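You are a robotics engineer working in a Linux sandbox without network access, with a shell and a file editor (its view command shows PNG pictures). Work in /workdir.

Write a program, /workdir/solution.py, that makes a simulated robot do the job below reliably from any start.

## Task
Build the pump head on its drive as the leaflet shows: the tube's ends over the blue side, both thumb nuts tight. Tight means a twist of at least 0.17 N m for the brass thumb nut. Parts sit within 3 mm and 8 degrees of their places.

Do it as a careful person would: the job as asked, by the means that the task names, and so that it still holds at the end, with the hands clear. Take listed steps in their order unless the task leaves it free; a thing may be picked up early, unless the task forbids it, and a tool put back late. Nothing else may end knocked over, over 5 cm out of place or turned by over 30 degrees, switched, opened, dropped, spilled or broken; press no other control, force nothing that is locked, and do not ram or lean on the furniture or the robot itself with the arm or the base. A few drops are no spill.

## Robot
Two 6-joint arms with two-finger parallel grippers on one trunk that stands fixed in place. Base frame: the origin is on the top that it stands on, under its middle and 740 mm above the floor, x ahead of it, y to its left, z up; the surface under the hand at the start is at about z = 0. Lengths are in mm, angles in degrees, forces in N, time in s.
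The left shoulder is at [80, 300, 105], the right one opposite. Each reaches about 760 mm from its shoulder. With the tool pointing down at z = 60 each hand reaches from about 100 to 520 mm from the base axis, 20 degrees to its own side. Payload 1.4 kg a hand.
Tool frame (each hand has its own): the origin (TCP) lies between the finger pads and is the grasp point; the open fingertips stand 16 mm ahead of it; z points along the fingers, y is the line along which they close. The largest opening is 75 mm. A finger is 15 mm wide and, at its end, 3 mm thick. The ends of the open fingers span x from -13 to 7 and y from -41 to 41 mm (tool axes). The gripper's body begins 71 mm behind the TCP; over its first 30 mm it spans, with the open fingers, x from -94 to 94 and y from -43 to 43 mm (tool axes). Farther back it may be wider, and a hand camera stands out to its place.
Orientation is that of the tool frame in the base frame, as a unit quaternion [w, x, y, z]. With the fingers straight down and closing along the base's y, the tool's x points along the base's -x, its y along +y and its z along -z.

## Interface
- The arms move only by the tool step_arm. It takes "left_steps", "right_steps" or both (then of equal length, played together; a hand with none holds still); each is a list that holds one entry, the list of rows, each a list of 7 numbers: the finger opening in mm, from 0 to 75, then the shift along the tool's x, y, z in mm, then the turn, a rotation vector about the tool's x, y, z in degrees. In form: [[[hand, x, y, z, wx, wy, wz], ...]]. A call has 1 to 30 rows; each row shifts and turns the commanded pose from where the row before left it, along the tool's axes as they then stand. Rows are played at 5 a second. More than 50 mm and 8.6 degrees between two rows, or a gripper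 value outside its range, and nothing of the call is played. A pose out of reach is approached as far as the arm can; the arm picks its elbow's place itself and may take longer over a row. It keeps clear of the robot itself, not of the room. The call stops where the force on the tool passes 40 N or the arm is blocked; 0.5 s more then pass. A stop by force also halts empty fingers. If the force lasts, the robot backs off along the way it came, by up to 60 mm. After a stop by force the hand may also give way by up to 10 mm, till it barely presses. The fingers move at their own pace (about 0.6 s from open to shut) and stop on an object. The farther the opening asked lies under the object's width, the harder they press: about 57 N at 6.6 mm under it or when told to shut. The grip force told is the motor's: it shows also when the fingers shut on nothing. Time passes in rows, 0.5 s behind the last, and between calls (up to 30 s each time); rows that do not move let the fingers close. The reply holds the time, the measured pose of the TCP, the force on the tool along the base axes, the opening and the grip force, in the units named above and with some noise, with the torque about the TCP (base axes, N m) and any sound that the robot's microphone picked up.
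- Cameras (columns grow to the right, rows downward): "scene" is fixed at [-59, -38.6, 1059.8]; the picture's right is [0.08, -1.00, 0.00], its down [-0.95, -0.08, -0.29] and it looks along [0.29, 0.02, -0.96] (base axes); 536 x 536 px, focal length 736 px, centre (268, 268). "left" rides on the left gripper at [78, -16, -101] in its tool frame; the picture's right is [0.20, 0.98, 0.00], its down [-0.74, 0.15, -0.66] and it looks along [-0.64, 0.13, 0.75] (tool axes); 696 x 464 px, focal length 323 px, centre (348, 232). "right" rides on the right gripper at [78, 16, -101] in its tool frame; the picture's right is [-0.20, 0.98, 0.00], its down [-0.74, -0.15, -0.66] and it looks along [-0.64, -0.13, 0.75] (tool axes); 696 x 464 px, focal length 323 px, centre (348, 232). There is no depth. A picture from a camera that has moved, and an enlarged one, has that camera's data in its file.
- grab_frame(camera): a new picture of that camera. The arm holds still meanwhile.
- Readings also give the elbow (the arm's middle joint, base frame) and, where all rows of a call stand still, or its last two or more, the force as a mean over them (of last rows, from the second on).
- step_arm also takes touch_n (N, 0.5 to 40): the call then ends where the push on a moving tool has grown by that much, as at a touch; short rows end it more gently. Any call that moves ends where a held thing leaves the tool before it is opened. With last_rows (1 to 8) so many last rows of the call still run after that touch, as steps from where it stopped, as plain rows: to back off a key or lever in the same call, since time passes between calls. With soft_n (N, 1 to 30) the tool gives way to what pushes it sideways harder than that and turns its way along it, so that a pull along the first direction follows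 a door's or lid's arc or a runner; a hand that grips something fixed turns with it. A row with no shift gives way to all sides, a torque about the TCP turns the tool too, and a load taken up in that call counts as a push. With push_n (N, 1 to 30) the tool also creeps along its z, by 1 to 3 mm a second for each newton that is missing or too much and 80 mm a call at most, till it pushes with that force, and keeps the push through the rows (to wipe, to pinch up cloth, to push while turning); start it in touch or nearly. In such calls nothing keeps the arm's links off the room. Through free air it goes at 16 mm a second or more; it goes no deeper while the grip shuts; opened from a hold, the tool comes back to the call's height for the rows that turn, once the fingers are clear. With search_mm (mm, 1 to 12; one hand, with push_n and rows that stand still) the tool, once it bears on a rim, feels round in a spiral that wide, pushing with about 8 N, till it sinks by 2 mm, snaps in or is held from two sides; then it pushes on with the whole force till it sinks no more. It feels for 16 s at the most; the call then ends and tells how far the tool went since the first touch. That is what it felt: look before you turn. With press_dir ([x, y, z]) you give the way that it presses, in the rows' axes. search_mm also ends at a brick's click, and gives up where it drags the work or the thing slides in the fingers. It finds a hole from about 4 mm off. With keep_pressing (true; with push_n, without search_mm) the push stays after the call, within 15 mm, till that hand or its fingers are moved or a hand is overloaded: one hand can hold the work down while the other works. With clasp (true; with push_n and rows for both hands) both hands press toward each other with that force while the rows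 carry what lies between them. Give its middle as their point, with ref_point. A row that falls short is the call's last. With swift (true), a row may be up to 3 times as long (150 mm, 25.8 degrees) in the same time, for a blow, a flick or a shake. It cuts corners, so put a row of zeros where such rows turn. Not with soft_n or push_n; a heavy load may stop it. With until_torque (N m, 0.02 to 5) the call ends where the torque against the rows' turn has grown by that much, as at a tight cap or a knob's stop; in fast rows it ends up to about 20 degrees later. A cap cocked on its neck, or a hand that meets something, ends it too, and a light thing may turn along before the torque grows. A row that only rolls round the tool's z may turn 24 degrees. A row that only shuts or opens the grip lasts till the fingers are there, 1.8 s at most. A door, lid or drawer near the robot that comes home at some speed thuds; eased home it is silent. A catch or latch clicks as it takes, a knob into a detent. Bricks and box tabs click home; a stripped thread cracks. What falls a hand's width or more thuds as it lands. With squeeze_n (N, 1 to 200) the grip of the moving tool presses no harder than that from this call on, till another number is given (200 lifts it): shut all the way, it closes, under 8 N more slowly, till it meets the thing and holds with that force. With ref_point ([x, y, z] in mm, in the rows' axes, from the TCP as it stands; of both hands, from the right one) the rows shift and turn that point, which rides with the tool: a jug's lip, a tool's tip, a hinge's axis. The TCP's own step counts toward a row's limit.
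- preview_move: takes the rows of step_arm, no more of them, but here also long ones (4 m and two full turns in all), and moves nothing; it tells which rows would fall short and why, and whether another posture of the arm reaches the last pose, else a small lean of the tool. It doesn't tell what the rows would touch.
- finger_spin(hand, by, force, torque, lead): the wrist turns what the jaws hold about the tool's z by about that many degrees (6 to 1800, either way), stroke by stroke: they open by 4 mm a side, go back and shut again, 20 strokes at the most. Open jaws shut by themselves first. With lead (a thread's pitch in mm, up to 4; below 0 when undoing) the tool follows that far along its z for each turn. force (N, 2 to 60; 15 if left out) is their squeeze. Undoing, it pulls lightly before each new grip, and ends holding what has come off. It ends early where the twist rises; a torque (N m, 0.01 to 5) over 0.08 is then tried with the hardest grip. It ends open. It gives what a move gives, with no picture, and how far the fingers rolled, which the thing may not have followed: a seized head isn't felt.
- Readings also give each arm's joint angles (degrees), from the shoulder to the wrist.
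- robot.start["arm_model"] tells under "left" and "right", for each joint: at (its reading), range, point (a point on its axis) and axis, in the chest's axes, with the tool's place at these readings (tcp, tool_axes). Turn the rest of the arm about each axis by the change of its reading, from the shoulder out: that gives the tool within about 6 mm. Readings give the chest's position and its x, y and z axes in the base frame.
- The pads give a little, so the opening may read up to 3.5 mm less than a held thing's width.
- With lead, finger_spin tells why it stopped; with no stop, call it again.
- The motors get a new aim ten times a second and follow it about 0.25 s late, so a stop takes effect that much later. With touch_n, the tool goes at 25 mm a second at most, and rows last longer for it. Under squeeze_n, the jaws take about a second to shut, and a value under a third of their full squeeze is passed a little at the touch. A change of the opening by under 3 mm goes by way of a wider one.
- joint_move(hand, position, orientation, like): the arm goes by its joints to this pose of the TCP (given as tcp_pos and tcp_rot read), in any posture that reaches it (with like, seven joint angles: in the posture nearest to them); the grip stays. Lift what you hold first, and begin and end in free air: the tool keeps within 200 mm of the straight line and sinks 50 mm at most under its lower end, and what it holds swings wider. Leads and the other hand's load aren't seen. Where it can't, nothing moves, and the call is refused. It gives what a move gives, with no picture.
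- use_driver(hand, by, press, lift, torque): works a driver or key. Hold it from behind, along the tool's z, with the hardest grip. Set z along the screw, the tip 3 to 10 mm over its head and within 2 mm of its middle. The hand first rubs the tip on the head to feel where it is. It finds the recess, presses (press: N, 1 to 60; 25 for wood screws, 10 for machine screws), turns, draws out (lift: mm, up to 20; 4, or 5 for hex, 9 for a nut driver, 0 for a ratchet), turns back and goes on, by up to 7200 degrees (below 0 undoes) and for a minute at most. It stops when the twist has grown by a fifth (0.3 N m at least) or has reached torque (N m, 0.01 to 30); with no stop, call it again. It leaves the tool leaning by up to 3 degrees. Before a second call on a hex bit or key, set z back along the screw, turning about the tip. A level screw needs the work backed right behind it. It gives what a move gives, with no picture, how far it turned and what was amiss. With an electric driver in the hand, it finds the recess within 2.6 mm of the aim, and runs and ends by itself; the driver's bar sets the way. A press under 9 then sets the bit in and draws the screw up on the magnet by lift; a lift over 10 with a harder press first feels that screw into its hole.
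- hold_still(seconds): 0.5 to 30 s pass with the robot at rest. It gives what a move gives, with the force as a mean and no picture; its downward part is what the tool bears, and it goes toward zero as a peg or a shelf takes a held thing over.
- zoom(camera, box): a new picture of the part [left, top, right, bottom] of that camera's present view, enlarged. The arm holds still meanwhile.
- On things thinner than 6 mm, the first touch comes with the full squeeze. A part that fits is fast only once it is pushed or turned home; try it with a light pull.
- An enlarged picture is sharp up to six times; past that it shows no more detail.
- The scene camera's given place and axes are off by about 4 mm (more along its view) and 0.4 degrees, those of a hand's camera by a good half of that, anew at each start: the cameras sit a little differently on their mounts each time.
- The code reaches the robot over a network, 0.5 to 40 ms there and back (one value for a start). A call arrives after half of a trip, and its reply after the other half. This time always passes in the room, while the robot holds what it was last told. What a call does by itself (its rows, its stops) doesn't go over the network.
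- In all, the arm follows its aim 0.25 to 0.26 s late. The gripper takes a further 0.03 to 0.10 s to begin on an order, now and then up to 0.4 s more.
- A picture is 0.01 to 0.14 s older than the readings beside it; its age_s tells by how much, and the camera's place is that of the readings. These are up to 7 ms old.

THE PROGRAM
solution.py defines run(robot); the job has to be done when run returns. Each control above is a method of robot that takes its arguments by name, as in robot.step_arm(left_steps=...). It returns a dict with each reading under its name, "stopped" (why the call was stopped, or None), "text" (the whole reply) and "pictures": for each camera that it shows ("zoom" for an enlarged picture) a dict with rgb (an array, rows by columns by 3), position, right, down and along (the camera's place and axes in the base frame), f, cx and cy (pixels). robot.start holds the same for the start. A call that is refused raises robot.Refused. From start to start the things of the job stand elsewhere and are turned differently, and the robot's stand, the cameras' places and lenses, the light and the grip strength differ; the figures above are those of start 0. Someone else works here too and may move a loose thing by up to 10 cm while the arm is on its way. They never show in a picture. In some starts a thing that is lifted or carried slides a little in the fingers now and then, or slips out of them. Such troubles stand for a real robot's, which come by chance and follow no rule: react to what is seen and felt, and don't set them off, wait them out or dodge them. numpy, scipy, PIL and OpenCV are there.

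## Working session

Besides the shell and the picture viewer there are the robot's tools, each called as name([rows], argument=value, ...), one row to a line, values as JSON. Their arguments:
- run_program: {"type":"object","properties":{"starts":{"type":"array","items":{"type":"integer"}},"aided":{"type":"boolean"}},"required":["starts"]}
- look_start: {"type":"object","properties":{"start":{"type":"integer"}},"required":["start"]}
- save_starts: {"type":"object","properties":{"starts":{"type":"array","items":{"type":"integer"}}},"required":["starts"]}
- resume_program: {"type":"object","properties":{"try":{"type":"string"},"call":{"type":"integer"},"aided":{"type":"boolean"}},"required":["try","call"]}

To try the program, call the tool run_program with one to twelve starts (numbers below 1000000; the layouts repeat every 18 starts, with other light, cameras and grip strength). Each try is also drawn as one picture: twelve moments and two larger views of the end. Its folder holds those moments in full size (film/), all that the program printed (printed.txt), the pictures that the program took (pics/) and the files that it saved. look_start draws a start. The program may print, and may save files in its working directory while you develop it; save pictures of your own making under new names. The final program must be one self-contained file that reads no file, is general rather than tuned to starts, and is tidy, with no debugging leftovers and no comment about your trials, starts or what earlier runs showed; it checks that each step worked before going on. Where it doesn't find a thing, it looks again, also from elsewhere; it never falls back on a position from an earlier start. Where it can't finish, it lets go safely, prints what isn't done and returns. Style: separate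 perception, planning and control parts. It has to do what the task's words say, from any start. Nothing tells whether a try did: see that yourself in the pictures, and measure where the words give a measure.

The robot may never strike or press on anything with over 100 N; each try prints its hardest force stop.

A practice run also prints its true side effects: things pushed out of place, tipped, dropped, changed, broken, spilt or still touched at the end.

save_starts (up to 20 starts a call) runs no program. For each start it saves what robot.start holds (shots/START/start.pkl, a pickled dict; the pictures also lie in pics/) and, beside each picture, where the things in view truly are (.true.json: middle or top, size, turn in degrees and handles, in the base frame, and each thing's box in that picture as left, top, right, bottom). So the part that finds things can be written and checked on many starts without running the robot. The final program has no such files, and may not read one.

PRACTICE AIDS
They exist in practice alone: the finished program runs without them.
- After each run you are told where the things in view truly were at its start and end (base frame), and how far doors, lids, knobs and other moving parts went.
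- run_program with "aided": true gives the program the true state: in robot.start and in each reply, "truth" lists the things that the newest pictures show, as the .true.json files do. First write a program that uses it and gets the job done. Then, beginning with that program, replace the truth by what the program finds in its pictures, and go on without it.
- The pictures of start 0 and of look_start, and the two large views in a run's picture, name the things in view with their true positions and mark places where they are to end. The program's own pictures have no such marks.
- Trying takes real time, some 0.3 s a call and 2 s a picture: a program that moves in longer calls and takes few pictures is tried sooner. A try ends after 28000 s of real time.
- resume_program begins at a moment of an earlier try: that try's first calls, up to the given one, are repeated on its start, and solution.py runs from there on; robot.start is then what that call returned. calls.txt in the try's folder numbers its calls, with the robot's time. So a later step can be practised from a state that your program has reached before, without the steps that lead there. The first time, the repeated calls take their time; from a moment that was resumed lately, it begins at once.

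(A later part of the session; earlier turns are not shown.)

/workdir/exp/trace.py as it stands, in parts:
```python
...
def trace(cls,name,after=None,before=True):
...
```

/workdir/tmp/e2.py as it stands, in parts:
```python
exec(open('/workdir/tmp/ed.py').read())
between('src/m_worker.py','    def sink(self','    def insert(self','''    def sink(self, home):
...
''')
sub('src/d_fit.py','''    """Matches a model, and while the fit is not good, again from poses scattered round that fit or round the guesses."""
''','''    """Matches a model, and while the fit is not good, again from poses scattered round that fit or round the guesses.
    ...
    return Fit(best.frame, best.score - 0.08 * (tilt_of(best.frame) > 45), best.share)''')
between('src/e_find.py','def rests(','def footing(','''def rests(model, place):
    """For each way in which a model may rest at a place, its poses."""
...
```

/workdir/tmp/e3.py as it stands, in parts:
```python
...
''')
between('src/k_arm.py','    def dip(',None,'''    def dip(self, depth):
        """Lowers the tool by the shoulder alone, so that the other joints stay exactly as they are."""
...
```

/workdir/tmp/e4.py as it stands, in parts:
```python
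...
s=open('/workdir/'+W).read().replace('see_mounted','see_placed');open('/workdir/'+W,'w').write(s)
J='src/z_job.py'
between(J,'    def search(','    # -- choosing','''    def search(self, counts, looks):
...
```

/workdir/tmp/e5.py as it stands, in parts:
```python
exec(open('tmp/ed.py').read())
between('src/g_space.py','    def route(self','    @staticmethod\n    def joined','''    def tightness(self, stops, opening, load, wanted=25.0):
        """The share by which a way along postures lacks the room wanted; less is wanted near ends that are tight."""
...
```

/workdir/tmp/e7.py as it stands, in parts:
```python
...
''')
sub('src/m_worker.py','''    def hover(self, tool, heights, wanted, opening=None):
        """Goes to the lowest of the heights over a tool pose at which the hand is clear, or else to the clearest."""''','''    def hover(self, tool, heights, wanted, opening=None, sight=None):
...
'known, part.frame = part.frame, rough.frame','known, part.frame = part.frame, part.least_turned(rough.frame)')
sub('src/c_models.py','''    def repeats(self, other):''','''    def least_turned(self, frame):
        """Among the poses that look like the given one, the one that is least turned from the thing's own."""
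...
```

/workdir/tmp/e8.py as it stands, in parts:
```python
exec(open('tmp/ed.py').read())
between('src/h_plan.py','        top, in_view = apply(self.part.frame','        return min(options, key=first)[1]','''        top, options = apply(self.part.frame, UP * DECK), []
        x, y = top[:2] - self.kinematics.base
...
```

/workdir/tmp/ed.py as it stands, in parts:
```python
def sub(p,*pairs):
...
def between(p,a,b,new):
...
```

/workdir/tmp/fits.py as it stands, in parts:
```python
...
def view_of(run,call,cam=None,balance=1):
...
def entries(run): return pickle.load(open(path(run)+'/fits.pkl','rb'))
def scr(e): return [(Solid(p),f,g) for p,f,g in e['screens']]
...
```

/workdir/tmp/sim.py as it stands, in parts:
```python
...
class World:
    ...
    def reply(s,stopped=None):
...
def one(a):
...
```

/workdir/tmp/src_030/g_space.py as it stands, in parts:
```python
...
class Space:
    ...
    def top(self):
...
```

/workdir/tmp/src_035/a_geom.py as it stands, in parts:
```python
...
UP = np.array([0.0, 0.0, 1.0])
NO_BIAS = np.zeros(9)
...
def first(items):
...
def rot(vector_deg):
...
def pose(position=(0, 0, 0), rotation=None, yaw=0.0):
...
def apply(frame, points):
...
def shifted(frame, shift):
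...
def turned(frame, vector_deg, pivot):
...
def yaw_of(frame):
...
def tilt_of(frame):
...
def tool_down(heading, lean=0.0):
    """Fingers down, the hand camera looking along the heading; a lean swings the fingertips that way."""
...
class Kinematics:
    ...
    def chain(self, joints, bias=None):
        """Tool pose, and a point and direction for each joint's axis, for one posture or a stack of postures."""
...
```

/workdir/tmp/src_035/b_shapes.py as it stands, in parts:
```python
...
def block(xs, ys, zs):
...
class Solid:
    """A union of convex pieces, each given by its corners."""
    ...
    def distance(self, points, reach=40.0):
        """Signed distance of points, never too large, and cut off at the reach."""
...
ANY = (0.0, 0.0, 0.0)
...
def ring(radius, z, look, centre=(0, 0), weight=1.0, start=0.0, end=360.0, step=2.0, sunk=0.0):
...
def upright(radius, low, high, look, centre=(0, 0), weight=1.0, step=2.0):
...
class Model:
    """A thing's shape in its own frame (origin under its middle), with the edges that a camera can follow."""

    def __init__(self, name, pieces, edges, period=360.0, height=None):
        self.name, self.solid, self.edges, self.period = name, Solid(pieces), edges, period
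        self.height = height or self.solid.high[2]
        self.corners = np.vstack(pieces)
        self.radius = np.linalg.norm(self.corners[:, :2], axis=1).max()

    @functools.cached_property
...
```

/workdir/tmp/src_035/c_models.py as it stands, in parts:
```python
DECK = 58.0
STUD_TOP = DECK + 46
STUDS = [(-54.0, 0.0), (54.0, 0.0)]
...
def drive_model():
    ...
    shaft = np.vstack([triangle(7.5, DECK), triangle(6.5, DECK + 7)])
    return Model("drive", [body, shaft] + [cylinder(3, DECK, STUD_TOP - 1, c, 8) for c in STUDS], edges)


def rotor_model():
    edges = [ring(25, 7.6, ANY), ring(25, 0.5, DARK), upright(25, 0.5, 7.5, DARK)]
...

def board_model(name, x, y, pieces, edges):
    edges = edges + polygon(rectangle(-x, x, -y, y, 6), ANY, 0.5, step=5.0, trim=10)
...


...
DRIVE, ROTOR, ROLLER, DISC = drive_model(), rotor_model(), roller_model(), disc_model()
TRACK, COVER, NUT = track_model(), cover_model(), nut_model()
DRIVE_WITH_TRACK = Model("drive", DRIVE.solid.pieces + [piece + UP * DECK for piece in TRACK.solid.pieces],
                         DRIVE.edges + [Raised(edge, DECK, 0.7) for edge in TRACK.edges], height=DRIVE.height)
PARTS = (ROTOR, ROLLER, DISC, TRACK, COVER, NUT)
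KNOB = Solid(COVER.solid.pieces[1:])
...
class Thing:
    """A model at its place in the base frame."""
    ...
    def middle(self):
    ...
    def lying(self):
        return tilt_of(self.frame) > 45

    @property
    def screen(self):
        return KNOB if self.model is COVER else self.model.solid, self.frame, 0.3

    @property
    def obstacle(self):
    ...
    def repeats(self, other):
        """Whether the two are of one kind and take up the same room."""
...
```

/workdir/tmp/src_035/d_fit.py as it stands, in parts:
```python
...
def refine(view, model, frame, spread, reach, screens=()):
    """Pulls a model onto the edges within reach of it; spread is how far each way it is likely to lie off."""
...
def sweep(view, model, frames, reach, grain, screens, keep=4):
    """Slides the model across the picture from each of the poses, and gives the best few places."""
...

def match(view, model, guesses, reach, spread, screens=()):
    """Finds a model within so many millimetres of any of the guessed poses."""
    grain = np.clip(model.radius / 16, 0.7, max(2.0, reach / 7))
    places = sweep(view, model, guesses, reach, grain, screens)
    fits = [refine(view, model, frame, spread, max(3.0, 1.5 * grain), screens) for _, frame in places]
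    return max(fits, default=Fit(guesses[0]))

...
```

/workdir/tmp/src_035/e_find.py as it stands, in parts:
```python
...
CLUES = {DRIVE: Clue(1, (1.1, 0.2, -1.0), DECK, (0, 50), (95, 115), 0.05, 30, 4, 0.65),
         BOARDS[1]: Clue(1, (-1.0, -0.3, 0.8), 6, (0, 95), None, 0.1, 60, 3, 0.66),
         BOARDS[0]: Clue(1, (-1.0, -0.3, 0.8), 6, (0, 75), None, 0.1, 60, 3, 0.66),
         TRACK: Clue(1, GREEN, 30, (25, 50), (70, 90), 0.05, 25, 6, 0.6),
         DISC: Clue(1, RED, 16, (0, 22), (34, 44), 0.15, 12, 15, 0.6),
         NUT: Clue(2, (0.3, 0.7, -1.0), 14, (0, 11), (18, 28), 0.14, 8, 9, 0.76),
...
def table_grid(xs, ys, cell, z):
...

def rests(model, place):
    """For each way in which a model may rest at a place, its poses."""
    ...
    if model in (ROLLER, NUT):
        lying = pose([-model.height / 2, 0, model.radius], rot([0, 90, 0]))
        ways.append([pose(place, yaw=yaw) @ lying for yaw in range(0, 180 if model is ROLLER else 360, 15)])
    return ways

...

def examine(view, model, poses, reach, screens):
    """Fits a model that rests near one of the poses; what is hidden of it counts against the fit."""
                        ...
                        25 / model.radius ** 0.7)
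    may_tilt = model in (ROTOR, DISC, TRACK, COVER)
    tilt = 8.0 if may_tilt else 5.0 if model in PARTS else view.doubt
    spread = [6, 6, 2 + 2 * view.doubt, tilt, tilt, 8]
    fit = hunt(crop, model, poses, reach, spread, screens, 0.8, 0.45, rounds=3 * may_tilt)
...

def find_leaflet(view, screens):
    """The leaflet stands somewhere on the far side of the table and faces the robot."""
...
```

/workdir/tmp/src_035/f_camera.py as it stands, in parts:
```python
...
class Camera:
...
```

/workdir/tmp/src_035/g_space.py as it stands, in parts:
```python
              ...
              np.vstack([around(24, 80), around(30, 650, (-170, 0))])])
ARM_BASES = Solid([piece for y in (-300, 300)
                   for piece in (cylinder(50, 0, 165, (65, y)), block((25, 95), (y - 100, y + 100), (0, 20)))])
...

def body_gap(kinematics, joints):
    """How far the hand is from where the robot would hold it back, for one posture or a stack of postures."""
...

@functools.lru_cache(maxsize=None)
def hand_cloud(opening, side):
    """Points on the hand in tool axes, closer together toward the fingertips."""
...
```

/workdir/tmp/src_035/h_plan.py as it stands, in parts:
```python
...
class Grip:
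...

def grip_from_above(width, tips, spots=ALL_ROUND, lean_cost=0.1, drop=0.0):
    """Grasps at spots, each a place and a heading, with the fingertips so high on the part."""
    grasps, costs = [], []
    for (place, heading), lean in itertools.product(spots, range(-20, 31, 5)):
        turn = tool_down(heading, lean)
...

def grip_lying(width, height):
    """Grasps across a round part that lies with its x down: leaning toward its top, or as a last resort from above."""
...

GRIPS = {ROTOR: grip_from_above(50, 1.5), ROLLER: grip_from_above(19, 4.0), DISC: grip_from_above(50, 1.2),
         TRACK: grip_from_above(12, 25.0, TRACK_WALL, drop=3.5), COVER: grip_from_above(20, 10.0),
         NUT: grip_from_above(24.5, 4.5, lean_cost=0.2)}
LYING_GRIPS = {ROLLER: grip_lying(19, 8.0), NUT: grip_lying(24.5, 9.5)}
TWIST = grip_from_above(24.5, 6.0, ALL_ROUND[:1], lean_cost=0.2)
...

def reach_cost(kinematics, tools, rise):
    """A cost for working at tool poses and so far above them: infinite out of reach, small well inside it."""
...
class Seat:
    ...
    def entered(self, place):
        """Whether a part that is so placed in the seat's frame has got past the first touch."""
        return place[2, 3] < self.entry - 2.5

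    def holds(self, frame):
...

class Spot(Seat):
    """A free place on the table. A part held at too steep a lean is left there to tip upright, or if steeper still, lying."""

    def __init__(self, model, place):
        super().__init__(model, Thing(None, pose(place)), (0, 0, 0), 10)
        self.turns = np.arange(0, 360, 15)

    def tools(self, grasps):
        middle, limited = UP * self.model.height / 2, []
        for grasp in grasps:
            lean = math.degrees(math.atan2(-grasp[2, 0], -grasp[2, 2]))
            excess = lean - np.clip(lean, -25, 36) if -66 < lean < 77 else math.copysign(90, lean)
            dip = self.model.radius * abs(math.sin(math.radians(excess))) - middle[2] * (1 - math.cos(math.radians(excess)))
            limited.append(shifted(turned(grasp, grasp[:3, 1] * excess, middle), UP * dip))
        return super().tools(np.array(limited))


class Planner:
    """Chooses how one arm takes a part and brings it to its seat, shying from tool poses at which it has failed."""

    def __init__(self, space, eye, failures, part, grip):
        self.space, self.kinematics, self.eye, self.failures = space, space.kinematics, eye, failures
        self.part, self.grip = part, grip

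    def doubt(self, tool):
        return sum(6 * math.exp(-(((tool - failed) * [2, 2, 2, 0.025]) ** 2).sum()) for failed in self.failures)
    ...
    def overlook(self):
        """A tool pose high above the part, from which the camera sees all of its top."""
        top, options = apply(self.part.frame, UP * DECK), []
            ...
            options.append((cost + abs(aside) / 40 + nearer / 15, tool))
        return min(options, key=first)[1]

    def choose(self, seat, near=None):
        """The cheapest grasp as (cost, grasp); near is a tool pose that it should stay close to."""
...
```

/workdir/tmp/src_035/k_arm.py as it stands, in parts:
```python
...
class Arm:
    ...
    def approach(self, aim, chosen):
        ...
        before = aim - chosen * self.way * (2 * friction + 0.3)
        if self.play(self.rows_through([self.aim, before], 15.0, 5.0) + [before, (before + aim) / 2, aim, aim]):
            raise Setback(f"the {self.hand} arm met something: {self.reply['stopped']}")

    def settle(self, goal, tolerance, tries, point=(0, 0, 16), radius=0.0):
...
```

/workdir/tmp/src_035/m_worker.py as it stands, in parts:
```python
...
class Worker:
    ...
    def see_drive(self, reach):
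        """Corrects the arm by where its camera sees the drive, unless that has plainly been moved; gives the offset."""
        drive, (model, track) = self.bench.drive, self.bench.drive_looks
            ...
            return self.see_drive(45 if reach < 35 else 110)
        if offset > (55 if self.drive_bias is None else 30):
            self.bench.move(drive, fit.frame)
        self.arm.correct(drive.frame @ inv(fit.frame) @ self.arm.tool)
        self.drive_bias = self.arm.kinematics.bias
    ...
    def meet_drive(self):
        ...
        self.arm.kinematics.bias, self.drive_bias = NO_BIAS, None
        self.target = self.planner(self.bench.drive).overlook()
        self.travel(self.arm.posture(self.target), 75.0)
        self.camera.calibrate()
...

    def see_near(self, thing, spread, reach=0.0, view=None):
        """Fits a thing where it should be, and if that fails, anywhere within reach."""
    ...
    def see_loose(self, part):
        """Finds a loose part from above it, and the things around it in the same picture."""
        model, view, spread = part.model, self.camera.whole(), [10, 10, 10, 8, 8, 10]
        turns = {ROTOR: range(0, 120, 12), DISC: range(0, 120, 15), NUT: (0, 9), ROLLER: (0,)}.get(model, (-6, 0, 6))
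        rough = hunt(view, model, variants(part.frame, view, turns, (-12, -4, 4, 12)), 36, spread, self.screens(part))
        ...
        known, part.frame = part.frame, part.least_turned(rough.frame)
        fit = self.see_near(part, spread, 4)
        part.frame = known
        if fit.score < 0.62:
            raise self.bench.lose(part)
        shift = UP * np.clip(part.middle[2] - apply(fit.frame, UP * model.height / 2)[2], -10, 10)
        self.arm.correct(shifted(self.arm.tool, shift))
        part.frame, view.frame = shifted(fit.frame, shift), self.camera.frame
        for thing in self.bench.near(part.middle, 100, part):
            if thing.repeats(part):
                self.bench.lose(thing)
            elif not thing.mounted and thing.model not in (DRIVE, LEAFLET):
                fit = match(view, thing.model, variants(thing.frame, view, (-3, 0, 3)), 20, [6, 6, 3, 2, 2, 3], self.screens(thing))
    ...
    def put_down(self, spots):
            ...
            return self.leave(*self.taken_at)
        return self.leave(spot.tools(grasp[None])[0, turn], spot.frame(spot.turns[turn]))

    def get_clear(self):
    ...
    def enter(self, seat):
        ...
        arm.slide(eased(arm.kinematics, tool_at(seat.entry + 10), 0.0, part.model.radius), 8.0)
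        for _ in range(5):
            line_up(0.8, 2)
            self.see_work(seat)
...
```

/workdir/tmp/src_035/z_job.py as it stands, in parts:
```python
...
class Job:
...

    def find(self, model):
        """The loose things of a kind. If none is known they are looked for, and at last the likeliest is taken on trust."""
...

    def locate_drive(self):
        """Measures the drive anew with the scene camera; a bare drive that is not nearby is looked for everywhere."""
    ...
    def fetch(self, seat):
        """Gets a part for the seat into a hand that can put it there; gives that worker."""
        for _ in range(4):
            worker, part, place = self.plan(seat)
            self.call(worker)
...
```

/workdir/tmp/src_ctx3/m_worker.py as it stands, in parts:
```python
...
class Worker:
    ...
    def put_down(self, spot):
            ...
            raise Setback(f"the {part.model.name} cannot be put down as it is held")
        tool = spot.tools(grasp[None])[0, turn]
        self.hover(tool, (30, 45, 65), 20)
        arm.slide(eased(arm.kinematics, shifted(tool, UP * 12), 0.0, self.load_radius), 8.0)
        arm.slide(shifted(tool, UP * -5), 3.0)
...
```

View /workdir/tmp/a.png

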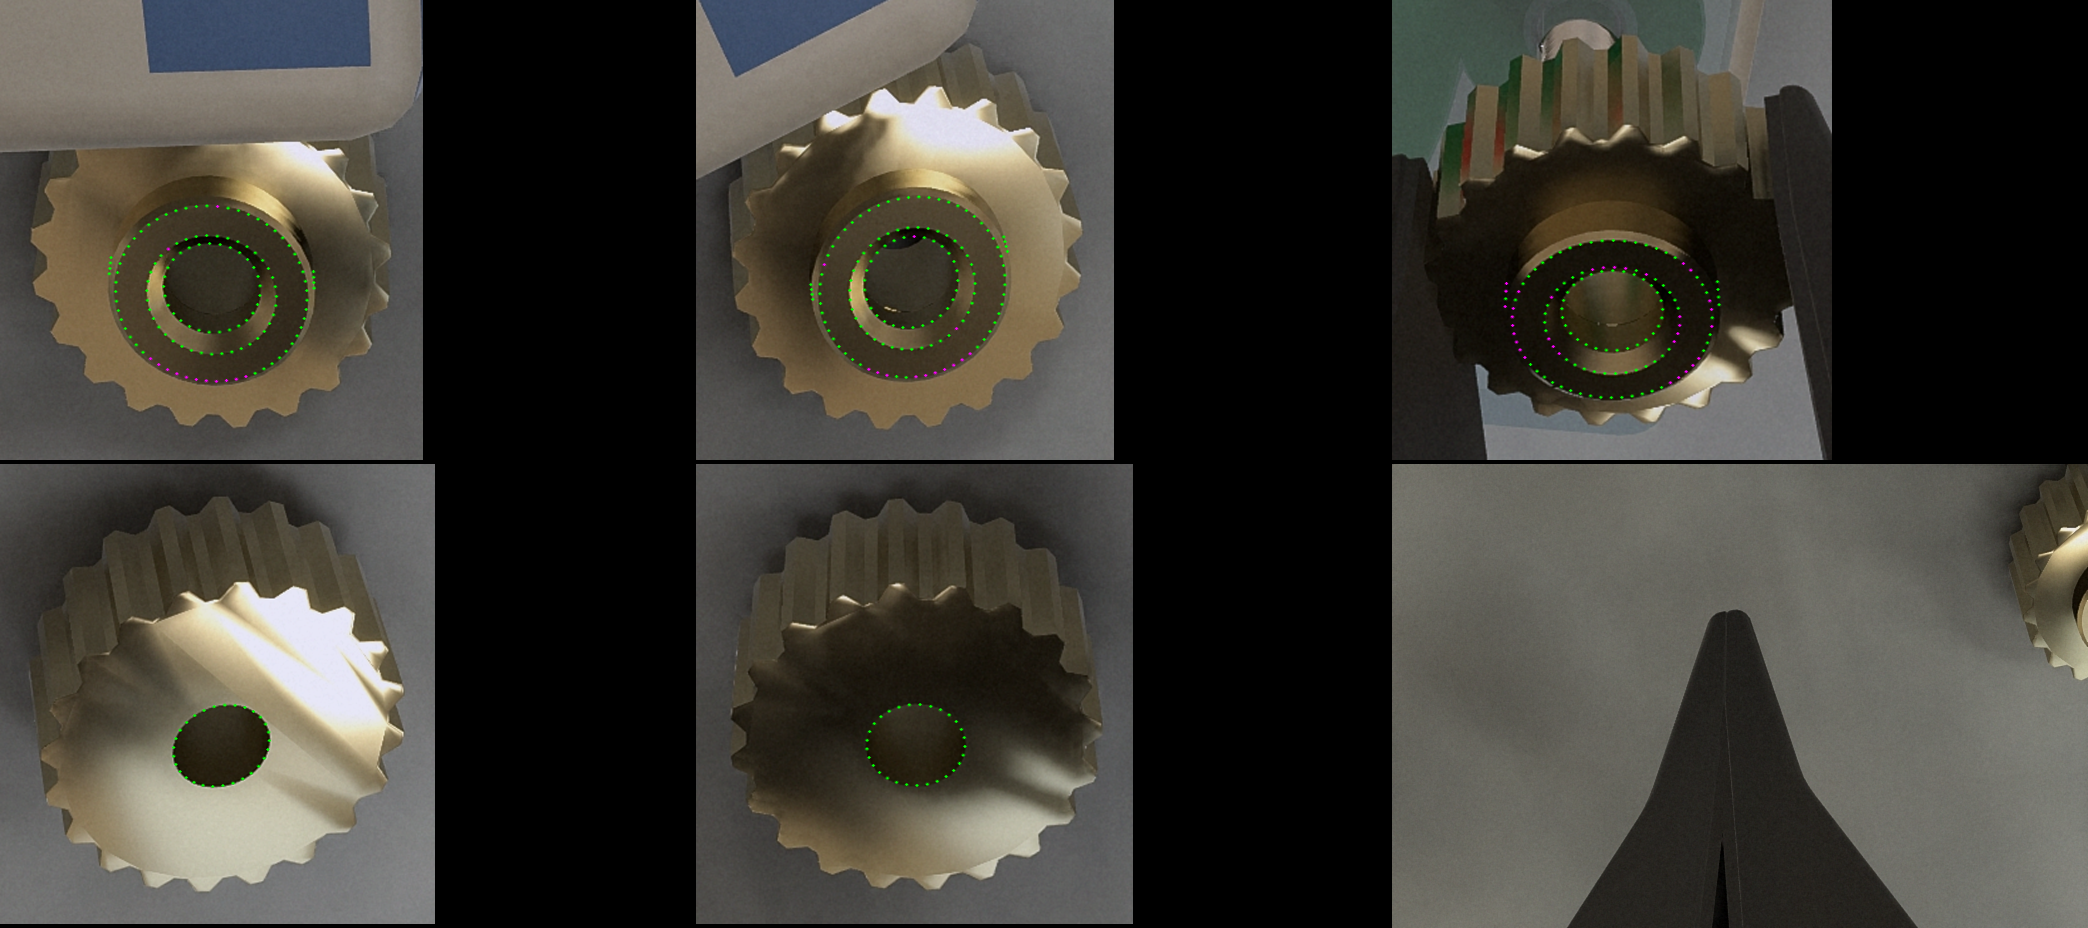

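```bash
cd /workdir; cat > tmp/e1.py <<'E'
exec(open('/workdir/tmp/ed.py').read())
sub('src/b_shapes.py',
'''    """A thing's shape in its own frame (origin under its middle), with the edges that a camera can follow."""

    def __init__(self, name, pieces, edges, period=360.0, height=None):
        self.name, self.solid, self.edges, self.period = name, Solid(pieces), edges, period
''','''    """A thing's shape in its own frame (origin under its middle), with the edges that a camera can follow.

    The period is the turn after which it looks the same; the detail is the size of small features that tell its place.
    """

    def __init__(self, name, pieces, edges, period=360.0, height=None, detail=np.inf):
        self.name, self.solid, self.edges, self.period, self.detail = name, Solid(pieces), edges, period, detail
''')
sub('src/c_models.py',
'''for c in STUDS], edges)


def rotor_model''','''for c in STUDS], edges, detail=2.5)


def rotor_model''',
'''def board_model(name''','''def nut_faces_model():
    edges = [ring(3.3, 15, ANY, step=0.7), ring(3.3, 1.1, ANY, step=0.7, sunk=-1.0), ring(4.4, 0, ANY, step=0.7),
             ring(6.5, 0, ANY, step=0.7), upright(7, 0.5, 3.8, ANY, step=0.7)]
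    return Model("nut faces", NUT.solid.pieces, edges)


def board_model(name''',
'''for edge in TRACK.edges], height=DRIVE.height)
''','''for edge in TRACK.edges], detail=DRIVE.detail)
NUT_FACES, NUT_TURNED_OVER = nut_faces_model(), pose([0, 0, 19], rot([180, 0, 0]))
''',
'''        return tilt_of(self.frame) > 45

''','''        return tilt_of(self.frame) > 45

    @property
    def on_drive(self):
        return self.middle[2] > DECK

''')
sub('src/d_fit.py',
'''    grain = np.clip(model.radius / 16, 0.7, max(2.0, reach / 7))
    places = sweep(view, model, guesses, reach, grain, screens)
    fits = [refine(view, model, frame, spread, max(3.0, 1.5 * grain), screens) for _, frame in places]
''','''    coarse = np.clip(model.radius / 16, 0.7, max(2.0, reach / 7))
    places = [place for grain in {coarse, min(coarse, model.detail)} for place in sweep(view, model, guesses, reach, grain, screens)]
    fits = [refine(view, model, frame, spread, max(3.0, 1.5 * coarse), screens) for _, frame in places]
''',
'''def match(view''','''def boss_placed(view, frame, screens):
    """The pose of a nut whose knurl lies as in the frame, with its boss at the end at which the view shows it."""
    return max((frame, frame @ NUT_TURNED_OVER), key=lambda way: refine(view, NUT_FACES, way, [0.3] * 6, 0.5, screens))


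def match(view''')
sub('src/e_find.py',
'''def rests(model, place):''','''def laid(model, place, heading):
    """The pose of a round part that lies on its side at a place, with its x down and its top toward the heading."""
    return pose(place, yaw=heading) @ pose([-model.height / 2, 0, model.radius], rot([0, 90, 0]))


def rests(model, place):''',
'''        lying = pose([-model.height / 2, 0, model.radius], rot([0, 90, 0]))
        ways.append([pose(place, yaw=yaw) @ lying for yaw in range(0, 180 if model is ROLLER else 360, 15)])
''','''        ways.append([laid(model, place, heading) for heading in range(0, 180 if model is ROLLER else 360, 15)])
''',
'''def find_leaflet(''','''def find_fallen(view, model, built, screens):
    """Seeks a part that rests, perhaps askew, on the built things, of which the drive is the first."""
    step, heights = max(25.0, model.radius), np.arange(STUD_TOP, DECK - 3, -2.0)
    screens, fits = screens + [thing.screen for thing in built], []
    for place in apply(built[0].frame, table_grid((step / 2 - 75, 76), (step / 2 - 62, 63), step, 0.0).reshape(-1, 3)):
        under = [any(thing.distance(place + UP * (z - 1)) < 0 for thing in built) for z in heights]
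        foot = place + UP * heights[np.argmax(under)]
        fits += [examine(view, model, poses, 0.7 * step, screens, askew=True) for poses in rests(model, foot)]
    found = [Thing(model, fit.frame) for fit in sorted(fits, reverse=True) if fit.score > CLUES[model].sure - 0.05]
    return [thing for thing in found if thing.on_drive and not any(map(thing.repeats, built))][:1]


def find_leaflet(''',
'''def examine(view, model, poses, reach, screens):''','''def examine(view, model, poses, reach, screens, askew=False):''',
'''    may_tilt = model in (ROTOR, DISC, TRACK, COVER)
    tilt = 8.0 if may_tilt else 5.0 if model in PARTS else view.doubt
''','''    may_tilt = askew or model in (ROTOR, DISC, TRACK, COVER)
    tilt = 15.0 if askew else 8.0 if may_tilt else 5.0 if model in PARTS else view.doubt
''')
E
python3 tmp/e1.py; export OMP_NUM_THREADS=1 OPENBLAS_NUM_THREADS=1; cat > tmp/b3.py <<'E'
import sys;sys.argv=sys.argv[:1]
exec(open('/workdir/tmp/fits.py').read())
out=[]
for run in sorted(glob.glob('/workdir/runs/03[05]_start*')):
    L=entries(run);lines=open(run+'/trace.txt').read().split('\n')
    for l in lines:
        if 'see_loose -> nut' in l:
            call=int(l.split()[0]);e=max([x for x in L if x['call']==call and x['model']=='nut'],key=lambda x:x['score'])
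            v=view_of(run,call,e['cam'],e['balance'])
            a,b=[refine(v,NUT_FACES,T,[0.3]*6,0.5,scr(e)).score for T in (e['frame'],e['frame']@NUT_TURNED_OVER)]
            out.append((round(a-b,2),round(a,2),round(b,2),run[-11:],call))
print(len(out));print([tuple(map(str,o)) for o in sorted(out)[:7]])
E
python3 tmp/b3.py & python3 tmp/b1.py base 3; wait
```

```text
52
[('-0.3', '0.53', '0.83', '035_start81', '531'), ('-0.3', '0.55', '0.85', '035_start81', '507'), ('0.21', '0.21', '0.0', '030_start57', '470'), ('0.22', '0.24', '0.03', '030_start57', '467'), ('0.44', '0.73', '0.29', '035_start74', '352'), ('0.45', '0.78', '0.33', '030_start70', '330'), ('0.48', '0.86', '0.37', '030_start70', '578')]
72 cases
base n 288 bad 0.0 bad accepted 0 cpu each 0.88
```

```bash
cd /workdir; cat > tmp/e2.py <<'E'
exec(open('/workdir/tmp/ed.py').read())
between('src/g_space.py','def body_gap(','@functools.lru_cache(maxsize=None)\ndef hand_cloud','''def rod_gaps(points, start, end, radius):
    along, out = np.subtract(end, start), points - start
    share = np.clip((out * along).sum(-1, keepdims=True) / (along * along).sum(-1, keepdims=True), 0, 1)
    return np.linalg.norm(out - share * along, axis=-1) - radius


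def body_gap(kinematics, joints):
    """How far the hand is from where the robot would hold it back, and the forearm from the mast, for a stack of postures."""
    tool, points, _ = kinematics.chain(joints, NO_BIAS)
    balls = np.array(HAND_BALLS + [(83, -19 * kinematics.side, -121, 24)])
    centres = balls[:, :3] @ tool[..., :3, :3].swapaxes(-1, -2) + tool[..., None, :3, 3]
    rods = BODY_RODS + [(points[..., 1:2, :], points[..., 2:3, :], 40)]
    gaps = [(rod_gaps(centres, *rod) - balls[:, 3]).min(-1) for rod in rods]
    forearm = np.linspace(points[..., 2, :], points[..., 3, :], 6, axis=-2)
    return np.nan_to_num(np.min(gaps + [rod_gaps(forearm, *MAST_ROD).min(-1) - 50], 0), nan=-90.0)


''')
sub('src/g_space.py','''ARM_BASES = Solid(''','''MAST_ROD = ((0, 0, 80), (-170, 0, 650), 28)
ARM_BASES = Solid(''')
sub('src/h_plan.py',
'''spots=ALL_ROUND, lean_cost=0.1, drop=0.0):''','''spots=ALL_ROUND, lean_cost=0.1, drop=0.0, leans=range(-20, 31, 5)):''',
'''itertools.product(spots, range(-20, 31, 5))''','''itertools.product(spots, leans)''',
'''        return place[2, 3] < self.entry - 2.5
''','''        return np.hypot(*place[:2, 3]) < 3.5 and place[2, 3] < self.entry - 2.5
''',
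'''        return min(options, key=first)[1]

    def choose''','''        return min(options, key=first)

    def choose''',
'''        """A tool pose high above the part, from which the camera sees all of its top."""''',
'''        """A tool pose high above the part, from which the camera sees all of its top, as (cost, pose)."""''')
between('src/h_plan.py','def grip_lying(','GRIPS = {ROTOR','''def grip_lying(width, height, leans):
    """Grasps across a round part that lies with its x down: leaning toward its top, or as a last resort from above."""
    turns = [tool_down(0 if lean > 0 else 180, lean) for lean in (*leans, 90, -90, 105, -105)]
    return Grip(width, [pose(UP * height - turn @ [1, 0, 12], turn) for turn in turns], [0, 1, 0, 1, 15, 15, 16, 16])


def grip_upside_down():
    """Grasps for a nut that stands on its top, leaning as far as the table allows."""
    grip = grip_from_above(24.5, 5.5, lean_cost=0.0, leans=(-30, 42))
    return Grip(grip.width, NUT_TURNED_OVER @ grip.grasps, grip.costs)


''')
between('src/h_plan.py','LYING_GRIPS =','def reach_cost','''LYING_GRIPS = {ROLLER: grip_lying(19, 8.0, (65, 70, -55, -62)), NUT: grip_lying(24.5, 9.5, (60, 65, -50, -55))}
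UPSIDE_DOWN, TWIST = grip_upside_down(), grip_from_above(24.5, 6.0, ALL_ROUND[:1], lean_cost=0.2)


def grip_for(part):
    if part.model is NUT and tilt_of(part.frame) > 135:
        return UPSIDE_DOWN
    return LYING_GRIPS[part.model] if part.lying and part.model in LYING_GRIPS else GRIPS.get(part.model)


''')
between('src/h_plan.py','class Spot(Seat)','class Planner','''class Spot(Seat):
    """A free place on the table. A part held at too steep a lean is left there to tip upright, or else onto its side."""

    def __init__(self, model, place):
        super().__init__(model, Thing(None, pose(place)), (0, 0, 0), 10)
        self.turns = np.arange(0, 360, 15)

    def tools(self, grasps):
        middle, limited = UP * self.model.height / 2, []
        for grasp in grasps:
            lean = math.degrees(math.atan2(-grasp[2, 0], -grasp[2, 2]))
            tilt = lean - (np.clip(lean, -25, 36) if -66 < lean < 77 else np.clip(lean - math.copysign(90, lean), -35, 47))
            dip = np.abs([math.sin(math.radians(tilt)), math.cos(math.radians(tilt))]) @ [self.model.radius, middle[2]] - middle[2]
            limited.append(shifted(turned(grasp, grasp[:3, 1] * tilt, middle), UP * dip))
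        return super().tools(np.array(limited))

    def rest(self, frame):
        """The pose in which a part comes to rest that is let go here at the given one."""
        place = self.frame()[:3, 3]
        if tilt_of(frame) < 45:
            return pose(place, yaw=yaw_of(frame))
        return laid(self.model, place, math.degrees(math.atan2(frame[1, 2], frame[0, 2])))


''')
sub('src/k_arm.py',
'''        if self.play(self.rows_through([self.aim, before], 15.0, 5.0) + [before, (before + aim) / 2, aim, aim]):
            raise Setback(f"the {self.hand} arm met something: {self.reply['stopped']}")
''','''        stopped = self.play(self.rows_through([self.aim, before], 15.0, 5.0) + [before, (before + aim) / 2, aim, aim])
        if stopped or np.abs(self.aim - self.joints).max() > 5:
            raise Setback(f"the {self.hand} arm has met something")
''')
sub('src/m_worker.py',
'''        """Corrects the arm by where its camera sees the drive, unless that has plainly been moved; gives the offset."""''',
'''        """Corrects the arm by where its camera sees the drive; gives how far off that seemed."""''',
'''        if offset > (55 if self.drive_bias is None else 30):
            self.bench.move(drive, fit.frame)
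''','''        if offset > 20 and self.drive_bias is not None:
            raise Setback("the drive is not where it was")
        if offset > 55:
            self.bench.move(drive, fit.frame)
''',
'''        self.target = self.planner(self.bench.drive).overlook()
''','''        self.target = self.planner(self.bench.drive).overlook()[1]
''',
'''    def see_near(self''','''    def see_fallen(self, model):
        """Looks for a part that has fallen onto the drive; the next such look is to be from elsewhere."""
        self.meet_drive()
        built = [self.bench.drive] + [thing for thing in self.bench.things if thing.mounted]
        view = self.camera.close_up(apply(built[0].frame, block((-75, 75), (-60, 60), (DECK, STUD_TOP + 15))), 10)
        for thing in find_fallen(view, model, built, [self.arm.screen]):
            self.bench.add(thing)
        self.failures.append(self.target)

    def see_near(self''',
'''        model, view, spread = part.model, self.camera.whole(), [10, 10, 10, 8, 8, 10]
''','''        if part.on_drive:
            self.see_drive(15)
        model, view, spread = part.model, self.camera.whole(), [10, 10, 10, 8, 8, 10]
''',
'''        fit = self.see_near(part, spread, 4)
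        part.frame = known
        if fit.score < 0.62:
            raise self.bench.lose(part)
        shift = UP * np.clip(part.middle[2] - apply(fit.frame, UP * model.height / 2)[2], -10, 10)
        self.arm.correct(shifted(self.arm.tool, shift))
        part.frame, view.frame = shifted(fit.frame, shift), self.camera.frame
        for thing in self.bench.near(part.middle, 100, part):
''','''        close = self.camera.close_up(part.corners, 8)
        fit = self.see_near(part, spread, 4, close)
        seen = boss_placed(close, fit.frame, self.screens(part)) if model is NUT else fit.frame
        part.frame = known
        if fit.score < 0.62:
            raise self.bench.lose(part)
        shift = UP * np.clip(part.middle[2] - apply(seen, UP * model.height / 2)[2], -10, 10) * (not part.on_drive)
        self.arm.correct(shifted(self.arm.tool, shift))
        part.frame, view.frame = shifted(seen, shift), self.camera.frame
        self.see_around(part, view)

    def see_around(self, part, view):
        for thing in self.bench.near(part.middle, 100, part):
''',
'''        """Finds a loose part from above it, and the things around it in the same picture."""''',
'''        """Finds a loose part from above it, and the things around it; the part's known height corrects the arm's."""''',
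'''            if thing.repeats(part):
                self.bench.lose(thing)
''','''            if thing.repeats(part) and not thing.mounted:
                self.bench.lose(thing)
''',
'''        return self.leave(spot.tools(grasp[None])[0, turn], spot.frame(spot.turns[turn]))
''','''        tool = spot.tools(grasp[None])[0, turn]
        return self.leave(tool, spot.rest(tool @ self.hold))
''')
between('src/z_job.py','    def find(self, model)','    def locate_drive','''    def search_drive(self, model):
        for _ in range(2):
            if not self.bench.loose(model):
                worker = min(self.workers, key=lambda worker: worker.planner(self.bench.drive).overlook()[0])
                worker.other.park()
                worker.see_fallen(model)

    def find(self, model):
        """The loose things of a kind. If none is known they are looked for, and at last the likeliest is taken on trust."""
        bench = self.bench
        fallen = [thing for thing in bench.lost if thing.model is model and model is not DRIVE]
        if any(bench.drive.distance(thing.middle * [1, 1, 0]) < 30 for thing in fallen):
            self.search_drive(model)
        if not bench.loose(model):
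            doubtful = [thing for thing in self.search({model: len(bench.all(model)) + 1}, self.LOOKS) if thing.model is model]
            if fallen:
                self.search_drive(model)
            if doubtful and not bench.loose(model):
                bench.add(max(doubtful, key=lambda thing: sum(map(thing.repeats, doubtful))))
        if not bench.loose(model):
            bench.not_there.clear()
            raise Setback(f"no {model.name} can be found")
        return bench.loose(model)

''')
sub('src/z_job.py','''        for _ in range(4):
            worker, part, place''','''        for _ in range(5):
            worker, part, place''')
E
python3 tmp/e2.py; cat tmp/sim.py | head -150
```

```text
# kinematic simulator with stub perception. usage: sim.py [-v] [-f faultrate] seeds...   (seed<18: true layout)
__name__='x'
exec(open('/workdir/tmp/t2.py').read())
import traceback,collections
W=None
def footprint(t): return cv2.convexHull(np.float32(t.corners[:,:2]))
def layout(seed):
    R=np.random.default_rng(seed);U=R.uniform
    if seed<18: T=truth(seed);c=[t for t in T if t.model is LEAFLET][0].frame[1,3]
    else:
        c=U(-160,195)
        T=[Thing(LEAFLET,pose([U(555,628),c,0],yaw=U(-95,-85))),Thing(BOARDS[0],pose([U(285,350),c+U(215,250),0],yaw=U(-99,-86))),Thing(BOARDS[1],pose([U(270,348),c-U(235,310),0],yaw=U(-104,-80)))]
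        T.append(Thing(DISC,T[1].frame@pose([48,33,14],yaw=U(0,120))))
    box={DRIVE:(170,440,-75,60),TRACK:(-5,365,-470,-100),COVER:(90,476,-420,-50),ROTOR:(150,475,30,330),NUT:(95,475,-430,70),ROLLER:(45,500,-120,290)}
    for m,(x0,x1,y0,y1) in box.items():
        while sum(t.model is m for t in T)<CLUES[m].count:
            t=Thing(m,pose([U(x0,x1),c+U(y0,y1),0],yaw=U(0,360)))
            if m is ROLLER and U()<0.03: t.frame=t.frame@pose([-8,0,9.5],rot([0,90,0]))
            p=apply(t.frame,m.cloud)
            if abs(t.middle[1])>535 or min(np.hypot(t.middle[0]-65,abs(t.middle[1])-300),999)<88 or np.hypot(t.middle[0]-65,abs(t.middle[1])-300)>490: continue
            if min(s.distance(p).min() for s in (MAST,ARM_BASES))<12: continue
            if any(b.model in BOARDS and b.model.solid.distance(apply(inv(b.frame),p)).min()<1 for b in T):
                if m is DRIVE: continue
                t.frame=shifted(t.frame,UP*6.2);p=p+UP*6.2
                if not any(b.model in BOARDS and b.distance(t.middle*[1,1,0]+UP*3)<0 for b in T): continue
            if any(o.model.solid.distance(apply(inv(o.frame),p)).min()<(0.1 if o.model in BOARDS else 15) for o in T): continue
            if any(o.model in (TRACK,) and np.linalg.norm((o.middle-t.middle)[:2])<60 for o in T): continue
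            T.append(t)
    if seed==14:
        t=[t for t in T if t.model is ROLLER and t.middle[0]>400][0];t.frame=pose(t.middle*[1,1,0],yaw=170)@pose([-8,0,9.5],rot([0,90,0]))
    return T
class SimArm:
    def __init__(s,w,hand):
        m=w.start['arm_model'][hand],np.array(w.start['chest position']);s.k,s.t=Kinematics(*m),Kinematics(*m)
        s.t.bias=np.r_[w.R.normal(size=6)*[0.6,0.6,0.6,1.5,1.5,1.5],0,0,0];s.q=np.delete(w.start[hand+'_joint angles'],2);s.cmd=s.k.forward(s.q)
        s.width=75.0;s.held=None;s.hand=hand
    @property
    def tool(s): return s.t.forward(s.q)
class World:
    class Refused(Exception): pass
    def __init__(s,seed,faults):
        s.R=np.random.default_rng(seed+999);s.faults=faults
        s.start=pickle.load(open(f'/workdir/shots/{seed%18}/start.pkl','rb'));s.T=layout(seed);s.arms={h:SimArm(s,h) for h in HANDS}
        s.time=0;s.notes=[];s.hits={};s.calls=0;s.log=[];s.moved=False
        for h,a in s.arms.items():
            x,y,z,w=Rotation.from_matrix(a.cmd[:3,:3]).as_quat();s.start[h+'_tcp_pos']=a.cmd[:3,3].tolist();s.start[h+'_tcp_rot']=[w,x,y,z]
    def note(s,*a): s.notes.append(' '.join(map(str,a)));s.log.append(f'{s.time:.0f} ## '+s.notes[-1])
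    def reply(s,stopped=None):
        r=dict(stopped=stopped,time=s.time,text='');s.calls+=1;s.time+=0.5
        if s.time>5000: raise TimeoutError('cap')
        for h,a in s.arms.items():
            f=a.k.forward(a.q);x,y,z,w=Rotation.from_matrix(f[:3,:3]).as_quat()
            r.update({h+'_tcp_pos':f[:3,3],h+'_tcp_rot':[w,x,y,z],h+'_joint angles':np.insert(a.q,2,0),h+'_grip_width':a.width})
            if stopped and a is s.last: a.cmd=f
        return r
    def where(s):
        return '/'.join(f.name for f in traceback.extract_stack() if f.name in ('pick','travel','release','leave','enter','sink','twist','tighten','get_clear','meet_drive','search','park','lift','jump'))
    def collide(s,a):
        tool=a.tool;p=apply(tool,hand_cloud(round(a.width),a.k.side));load=None if a.held is None else apply(a.held.frame,a.held.model.cloud)
        def hit(what,d):
            k=(what,s.where())
            if what=='table' and 'leave' in k[1] or what in ('hand-cover','hand-track') and d<6 and k[1] in ('','twist','enter','tighten','tighten/twist'): return
            if k[1] in ('sink','release','release/lift') or what=='hand-cover' and d<3 and ('twist' in k[1] or 'tighten' in k[1]): return
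            if d>s.hits.get(k,0): s.hits[k]=d;s.log.append(f'{s.time:.0f} ## hit {what} {d:.0f}')
        if p[:,2].min()<-2: hit('table',-p[:,2].min())
        o=s.arms[HANDS[a.hand=='left']]
        for name,solid,frame,t in [(t.model.name,t.model.solid,t.frame,t) for t in s.T if t is not a.held and np.linalg.norm(t.middle-tool[:3,3])<t.model.radius+260]+[('mast',MAST,np.eye(4),None),('base',ARM_BASES,np.eye(4),None)]:
            d=solid.distance(apply(inv(frame),p),5).min()
            if d<-1.5: hit('hand-'+name,-d)
            if load is not None and not (t is not None and (t.mounted or t.model is DRIVE) and any(w in s.where() for w in ('sink','twist','enter','release')) and 'travel' not in s.where()):
                d=solid.distance(apply(inv(frame),load),5).min()
                if d<-3 and not (t is not None and t.model in BOARDS and 'travel' not in s.where()): hit(a.held.model.name+'-'+name,-d)
    def seats(s):
        d=[t for t in s.T if t.model is DRIVE][0];r=[t for t in s.T if t.model is ROTOR][0]
        out=[Seat(ROTOR,d,(0,0,DECK),8),Seat(TRACK,d,(0,0,DECK),46),Seat(COVER,d,(0,0,DECK+34),12)]+[Thread(d,x) for x in STUDS]
        return out+([Seat(ROLLER,r,(*p,8),23) for p in PINS]+[Seat(DISC,r,(0,0,24),7)] if r.mounted else [])
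    def drop(s,t,fall=False):
        for seat in s.seats():
            p=inv(seat.frame())@t.frame
            if seat.model is t.model and np.hypot(*p[:2,3])<4 and p[2,3]<seat.entry and not fall:
                yaw=yaw_of(p);per=t.model.period
                if per>20 and abs(wrap(yaw,per))>5: continue
                z=0 if t.model is not NUT else getattr(t,'z',5)
                t.frame=seat.frame(yaw-wrap(yaw,per) if per>20 else yaw)@pose(UP*z);t.mounted=True
                if t.model is NUT: t.z=z
                return
        t.mounted=False;place=t.middle*[1,1,0];lying=t.model in (ROLLER,NUT) and (s.R.random()<0.5 if fall else tilt_of(t.frame)>42)
        for i in range(400):
            f=pose(place+(s.R.normal(size=3)*[1,1,0]*(i*0.6+15*fall)),yaw=yaw_of(t.frame) if tilt_of(t.frame)<45 else s.R.uniform(0,360))
            if lying: f=f@pose([-t.model.height/2,0,t.model.radius],rot([0,90,0]))
            for z in (0,6.2):
                p=apply(shifted(f,UP*z),t.model.cloud)
                if all(o is t or o.model.solid.distance(apply(inv(o.frame),p)).min()>0.1 for o in s.T) and min(x.distance(p).min() for x in (MAST,ARM_BASES))>0:
                    t.frame=shifted(f,UP*z)
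                    if i>3 and not fall: s.note('put',t.model.name,'on something')
                    return
    def step_arm(s,left_steps=None,right_steps=None,until_torque=None,squeeze_n=None):
        a=s.last=s.arms['left' if left_steps else 'right'];rows=(left_steps or right_steps)[0]
        for r in rows:
            if np.linalg.norm(r[1:4])>50 or np.linalg.norm(r[4:])>8.6 or not 0<=r[0]<=75: raise s.Refused(f'bad row {r}')
        for r in rows:
            s.time+=0.2;before=a.tool
            a.cmd=a.cmd@pose(r[1:4],rot(r[4:]));q=a.k.inverse(a.cmd);q[5]=a.q[5]+wrap(q[5]-a.q[5])
            if np.isnan(q).any() or (q<a.k.limits[:,0]-.5).any() or (q>a.k.limits[:,1]+.5).any(): s.note('short',s.where(),q.round())
            else:
                a.q=np.clip(a.q,q-Arm.FRICTION,q+Arm.FRICTION)
                if body_gap(a.k,q)<-6: s.hits['held back',s.where()]=max(-body_gap(a.k,q),s.hits.get(('held back',s.where()),0))
            t=a.held
            if t is not None:
                if t.model is NUT and until_torque:
                    if not t.mounted: s.drop(t)
                    t.z-=4*abs(rotvec(a.tool@inv(before))[2])/360;t.frame[2,3]=DECK+39+max(t.z,-0.8)
                    if t.z<-0.8: t.tight=getattr(t,'tight',0) or squeeze_n or until_torque>0.2;return s.reply('torque')
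                elif not (t.model is NUT and t.mounted): t.frame=a.tool@a.hold
                if r[0]>a.width: a.held=None;s.drop(t)
                elif not t.mounted and 'travel' in s.where() and s.R.random()<s.faults/25:
                    a.held=None;s.drop(t,True);s.note('SLIP',t.model.name,t.middle.round(),'lying'*t.lying,'drive gap %.0f'%[d for d in s.T if d.model is DRIVE][0].distance(t.middle,99));a.width=0;return s.reply('the held thing left the tool')
            if a.held is None:
                if r[0]==0 and a.width>0:
                    a.width=0
                    for t in s.T:
                        if t.model in PARTS and t.model.solid.distance(apply(inv(t.frame)@a.tool,[[0,0,13],[0,0,8],[0,0,15]])).min()<(1 if t.model is not ROTOR else 3):
                            a.held,a.width=t,GRIPS[t.model].width-1;t.mounted=t.mounted and t.model is NUT
                            if t.model is not TRACK and not t.mounted:
                                c=apply(inv(a.tool),t.middle);t.frame=shifted(t.frame,-a.tool[:3,1]*c[1])
                            a.hold=inv(a.tool)@t.frame
                    if a.held is None: s.note('empty grasp')
                elif r[0]>0: a.width=r[0]
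            s.collide(a)
        if s.faults and not s.moved and s.R.random()<s.faults/60 and 'travel' in s.where():
            loose=[t for t in s.T if t.model in PARTS and not t.mounted and t is not a.held]
            if loose:
                t=loose[s.R.integers(len(loose))];s.moved=True;d=s.R.uniform(0,7);t.frame=shifted(t.frame,np.array([np.cos(d),np.sin(d),0])*s.R.uniform(40,100));n=len(s.notes);s.drop(t);del s.notes[n:];s.note('MOVED',t.model.name,t.middle.round())
        return s.reply()
    def joint_move(s,hand,position,orientation,like):
        a=s.arms[hand];q=np.delete(like,2)
        for a.q in np.linspace(a.q,q,8): s.collide(a)
        a.cmd=a.k.forward(q);s.time+=2;return s.reply()
    def true_cam(s,cam): return cam.lens.frame if cam.name=='scene' else s.arms[cam.name].tool@cam.mount
    def seen(s,view,t):
        eye=view.true[:3,3];tv=copy.copy(view);tv.frame=view.true;p=apply(t.frame,t.model.cloud[::2])
        if t.model is COVER: p=np.vstack([p,apply(t.frame,KNOB.pieces[0])])
        scr=[(o.screen[0],o.frame,-1.0) for o in s.T if o is not t and o.model not in BOARDS and not (t.model is DRIVE and o.mounted)]+[(MAST,np.eye(4),0),(ARM_BASES,np.eye(4),0)]
        scr+=[(hand_solid(round(a.width)),a.tool,-1.0) if h==view.name else (arm_solid(a.t,a.q),np.eye(4),-15) for h,a in s.arms.items()]
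        ok=tv.contains(tv.project(p),2)&((p-eye)@view.true[:3,2]>10)&~screened(p,eye,scr)
        return view.frame@inv(view.true)@t.frame,ok.mean()
def _view(cam,*a):
    v=cam.lens_at(cam.frame);v.true=W.true_cam(cam);v.name=cam.name;W.time+=0.3;return v
Camera.whole=Camera.enlarged=Camera.mosaic=_view
def _cal(s): s.mount_score=0.9;return True
```

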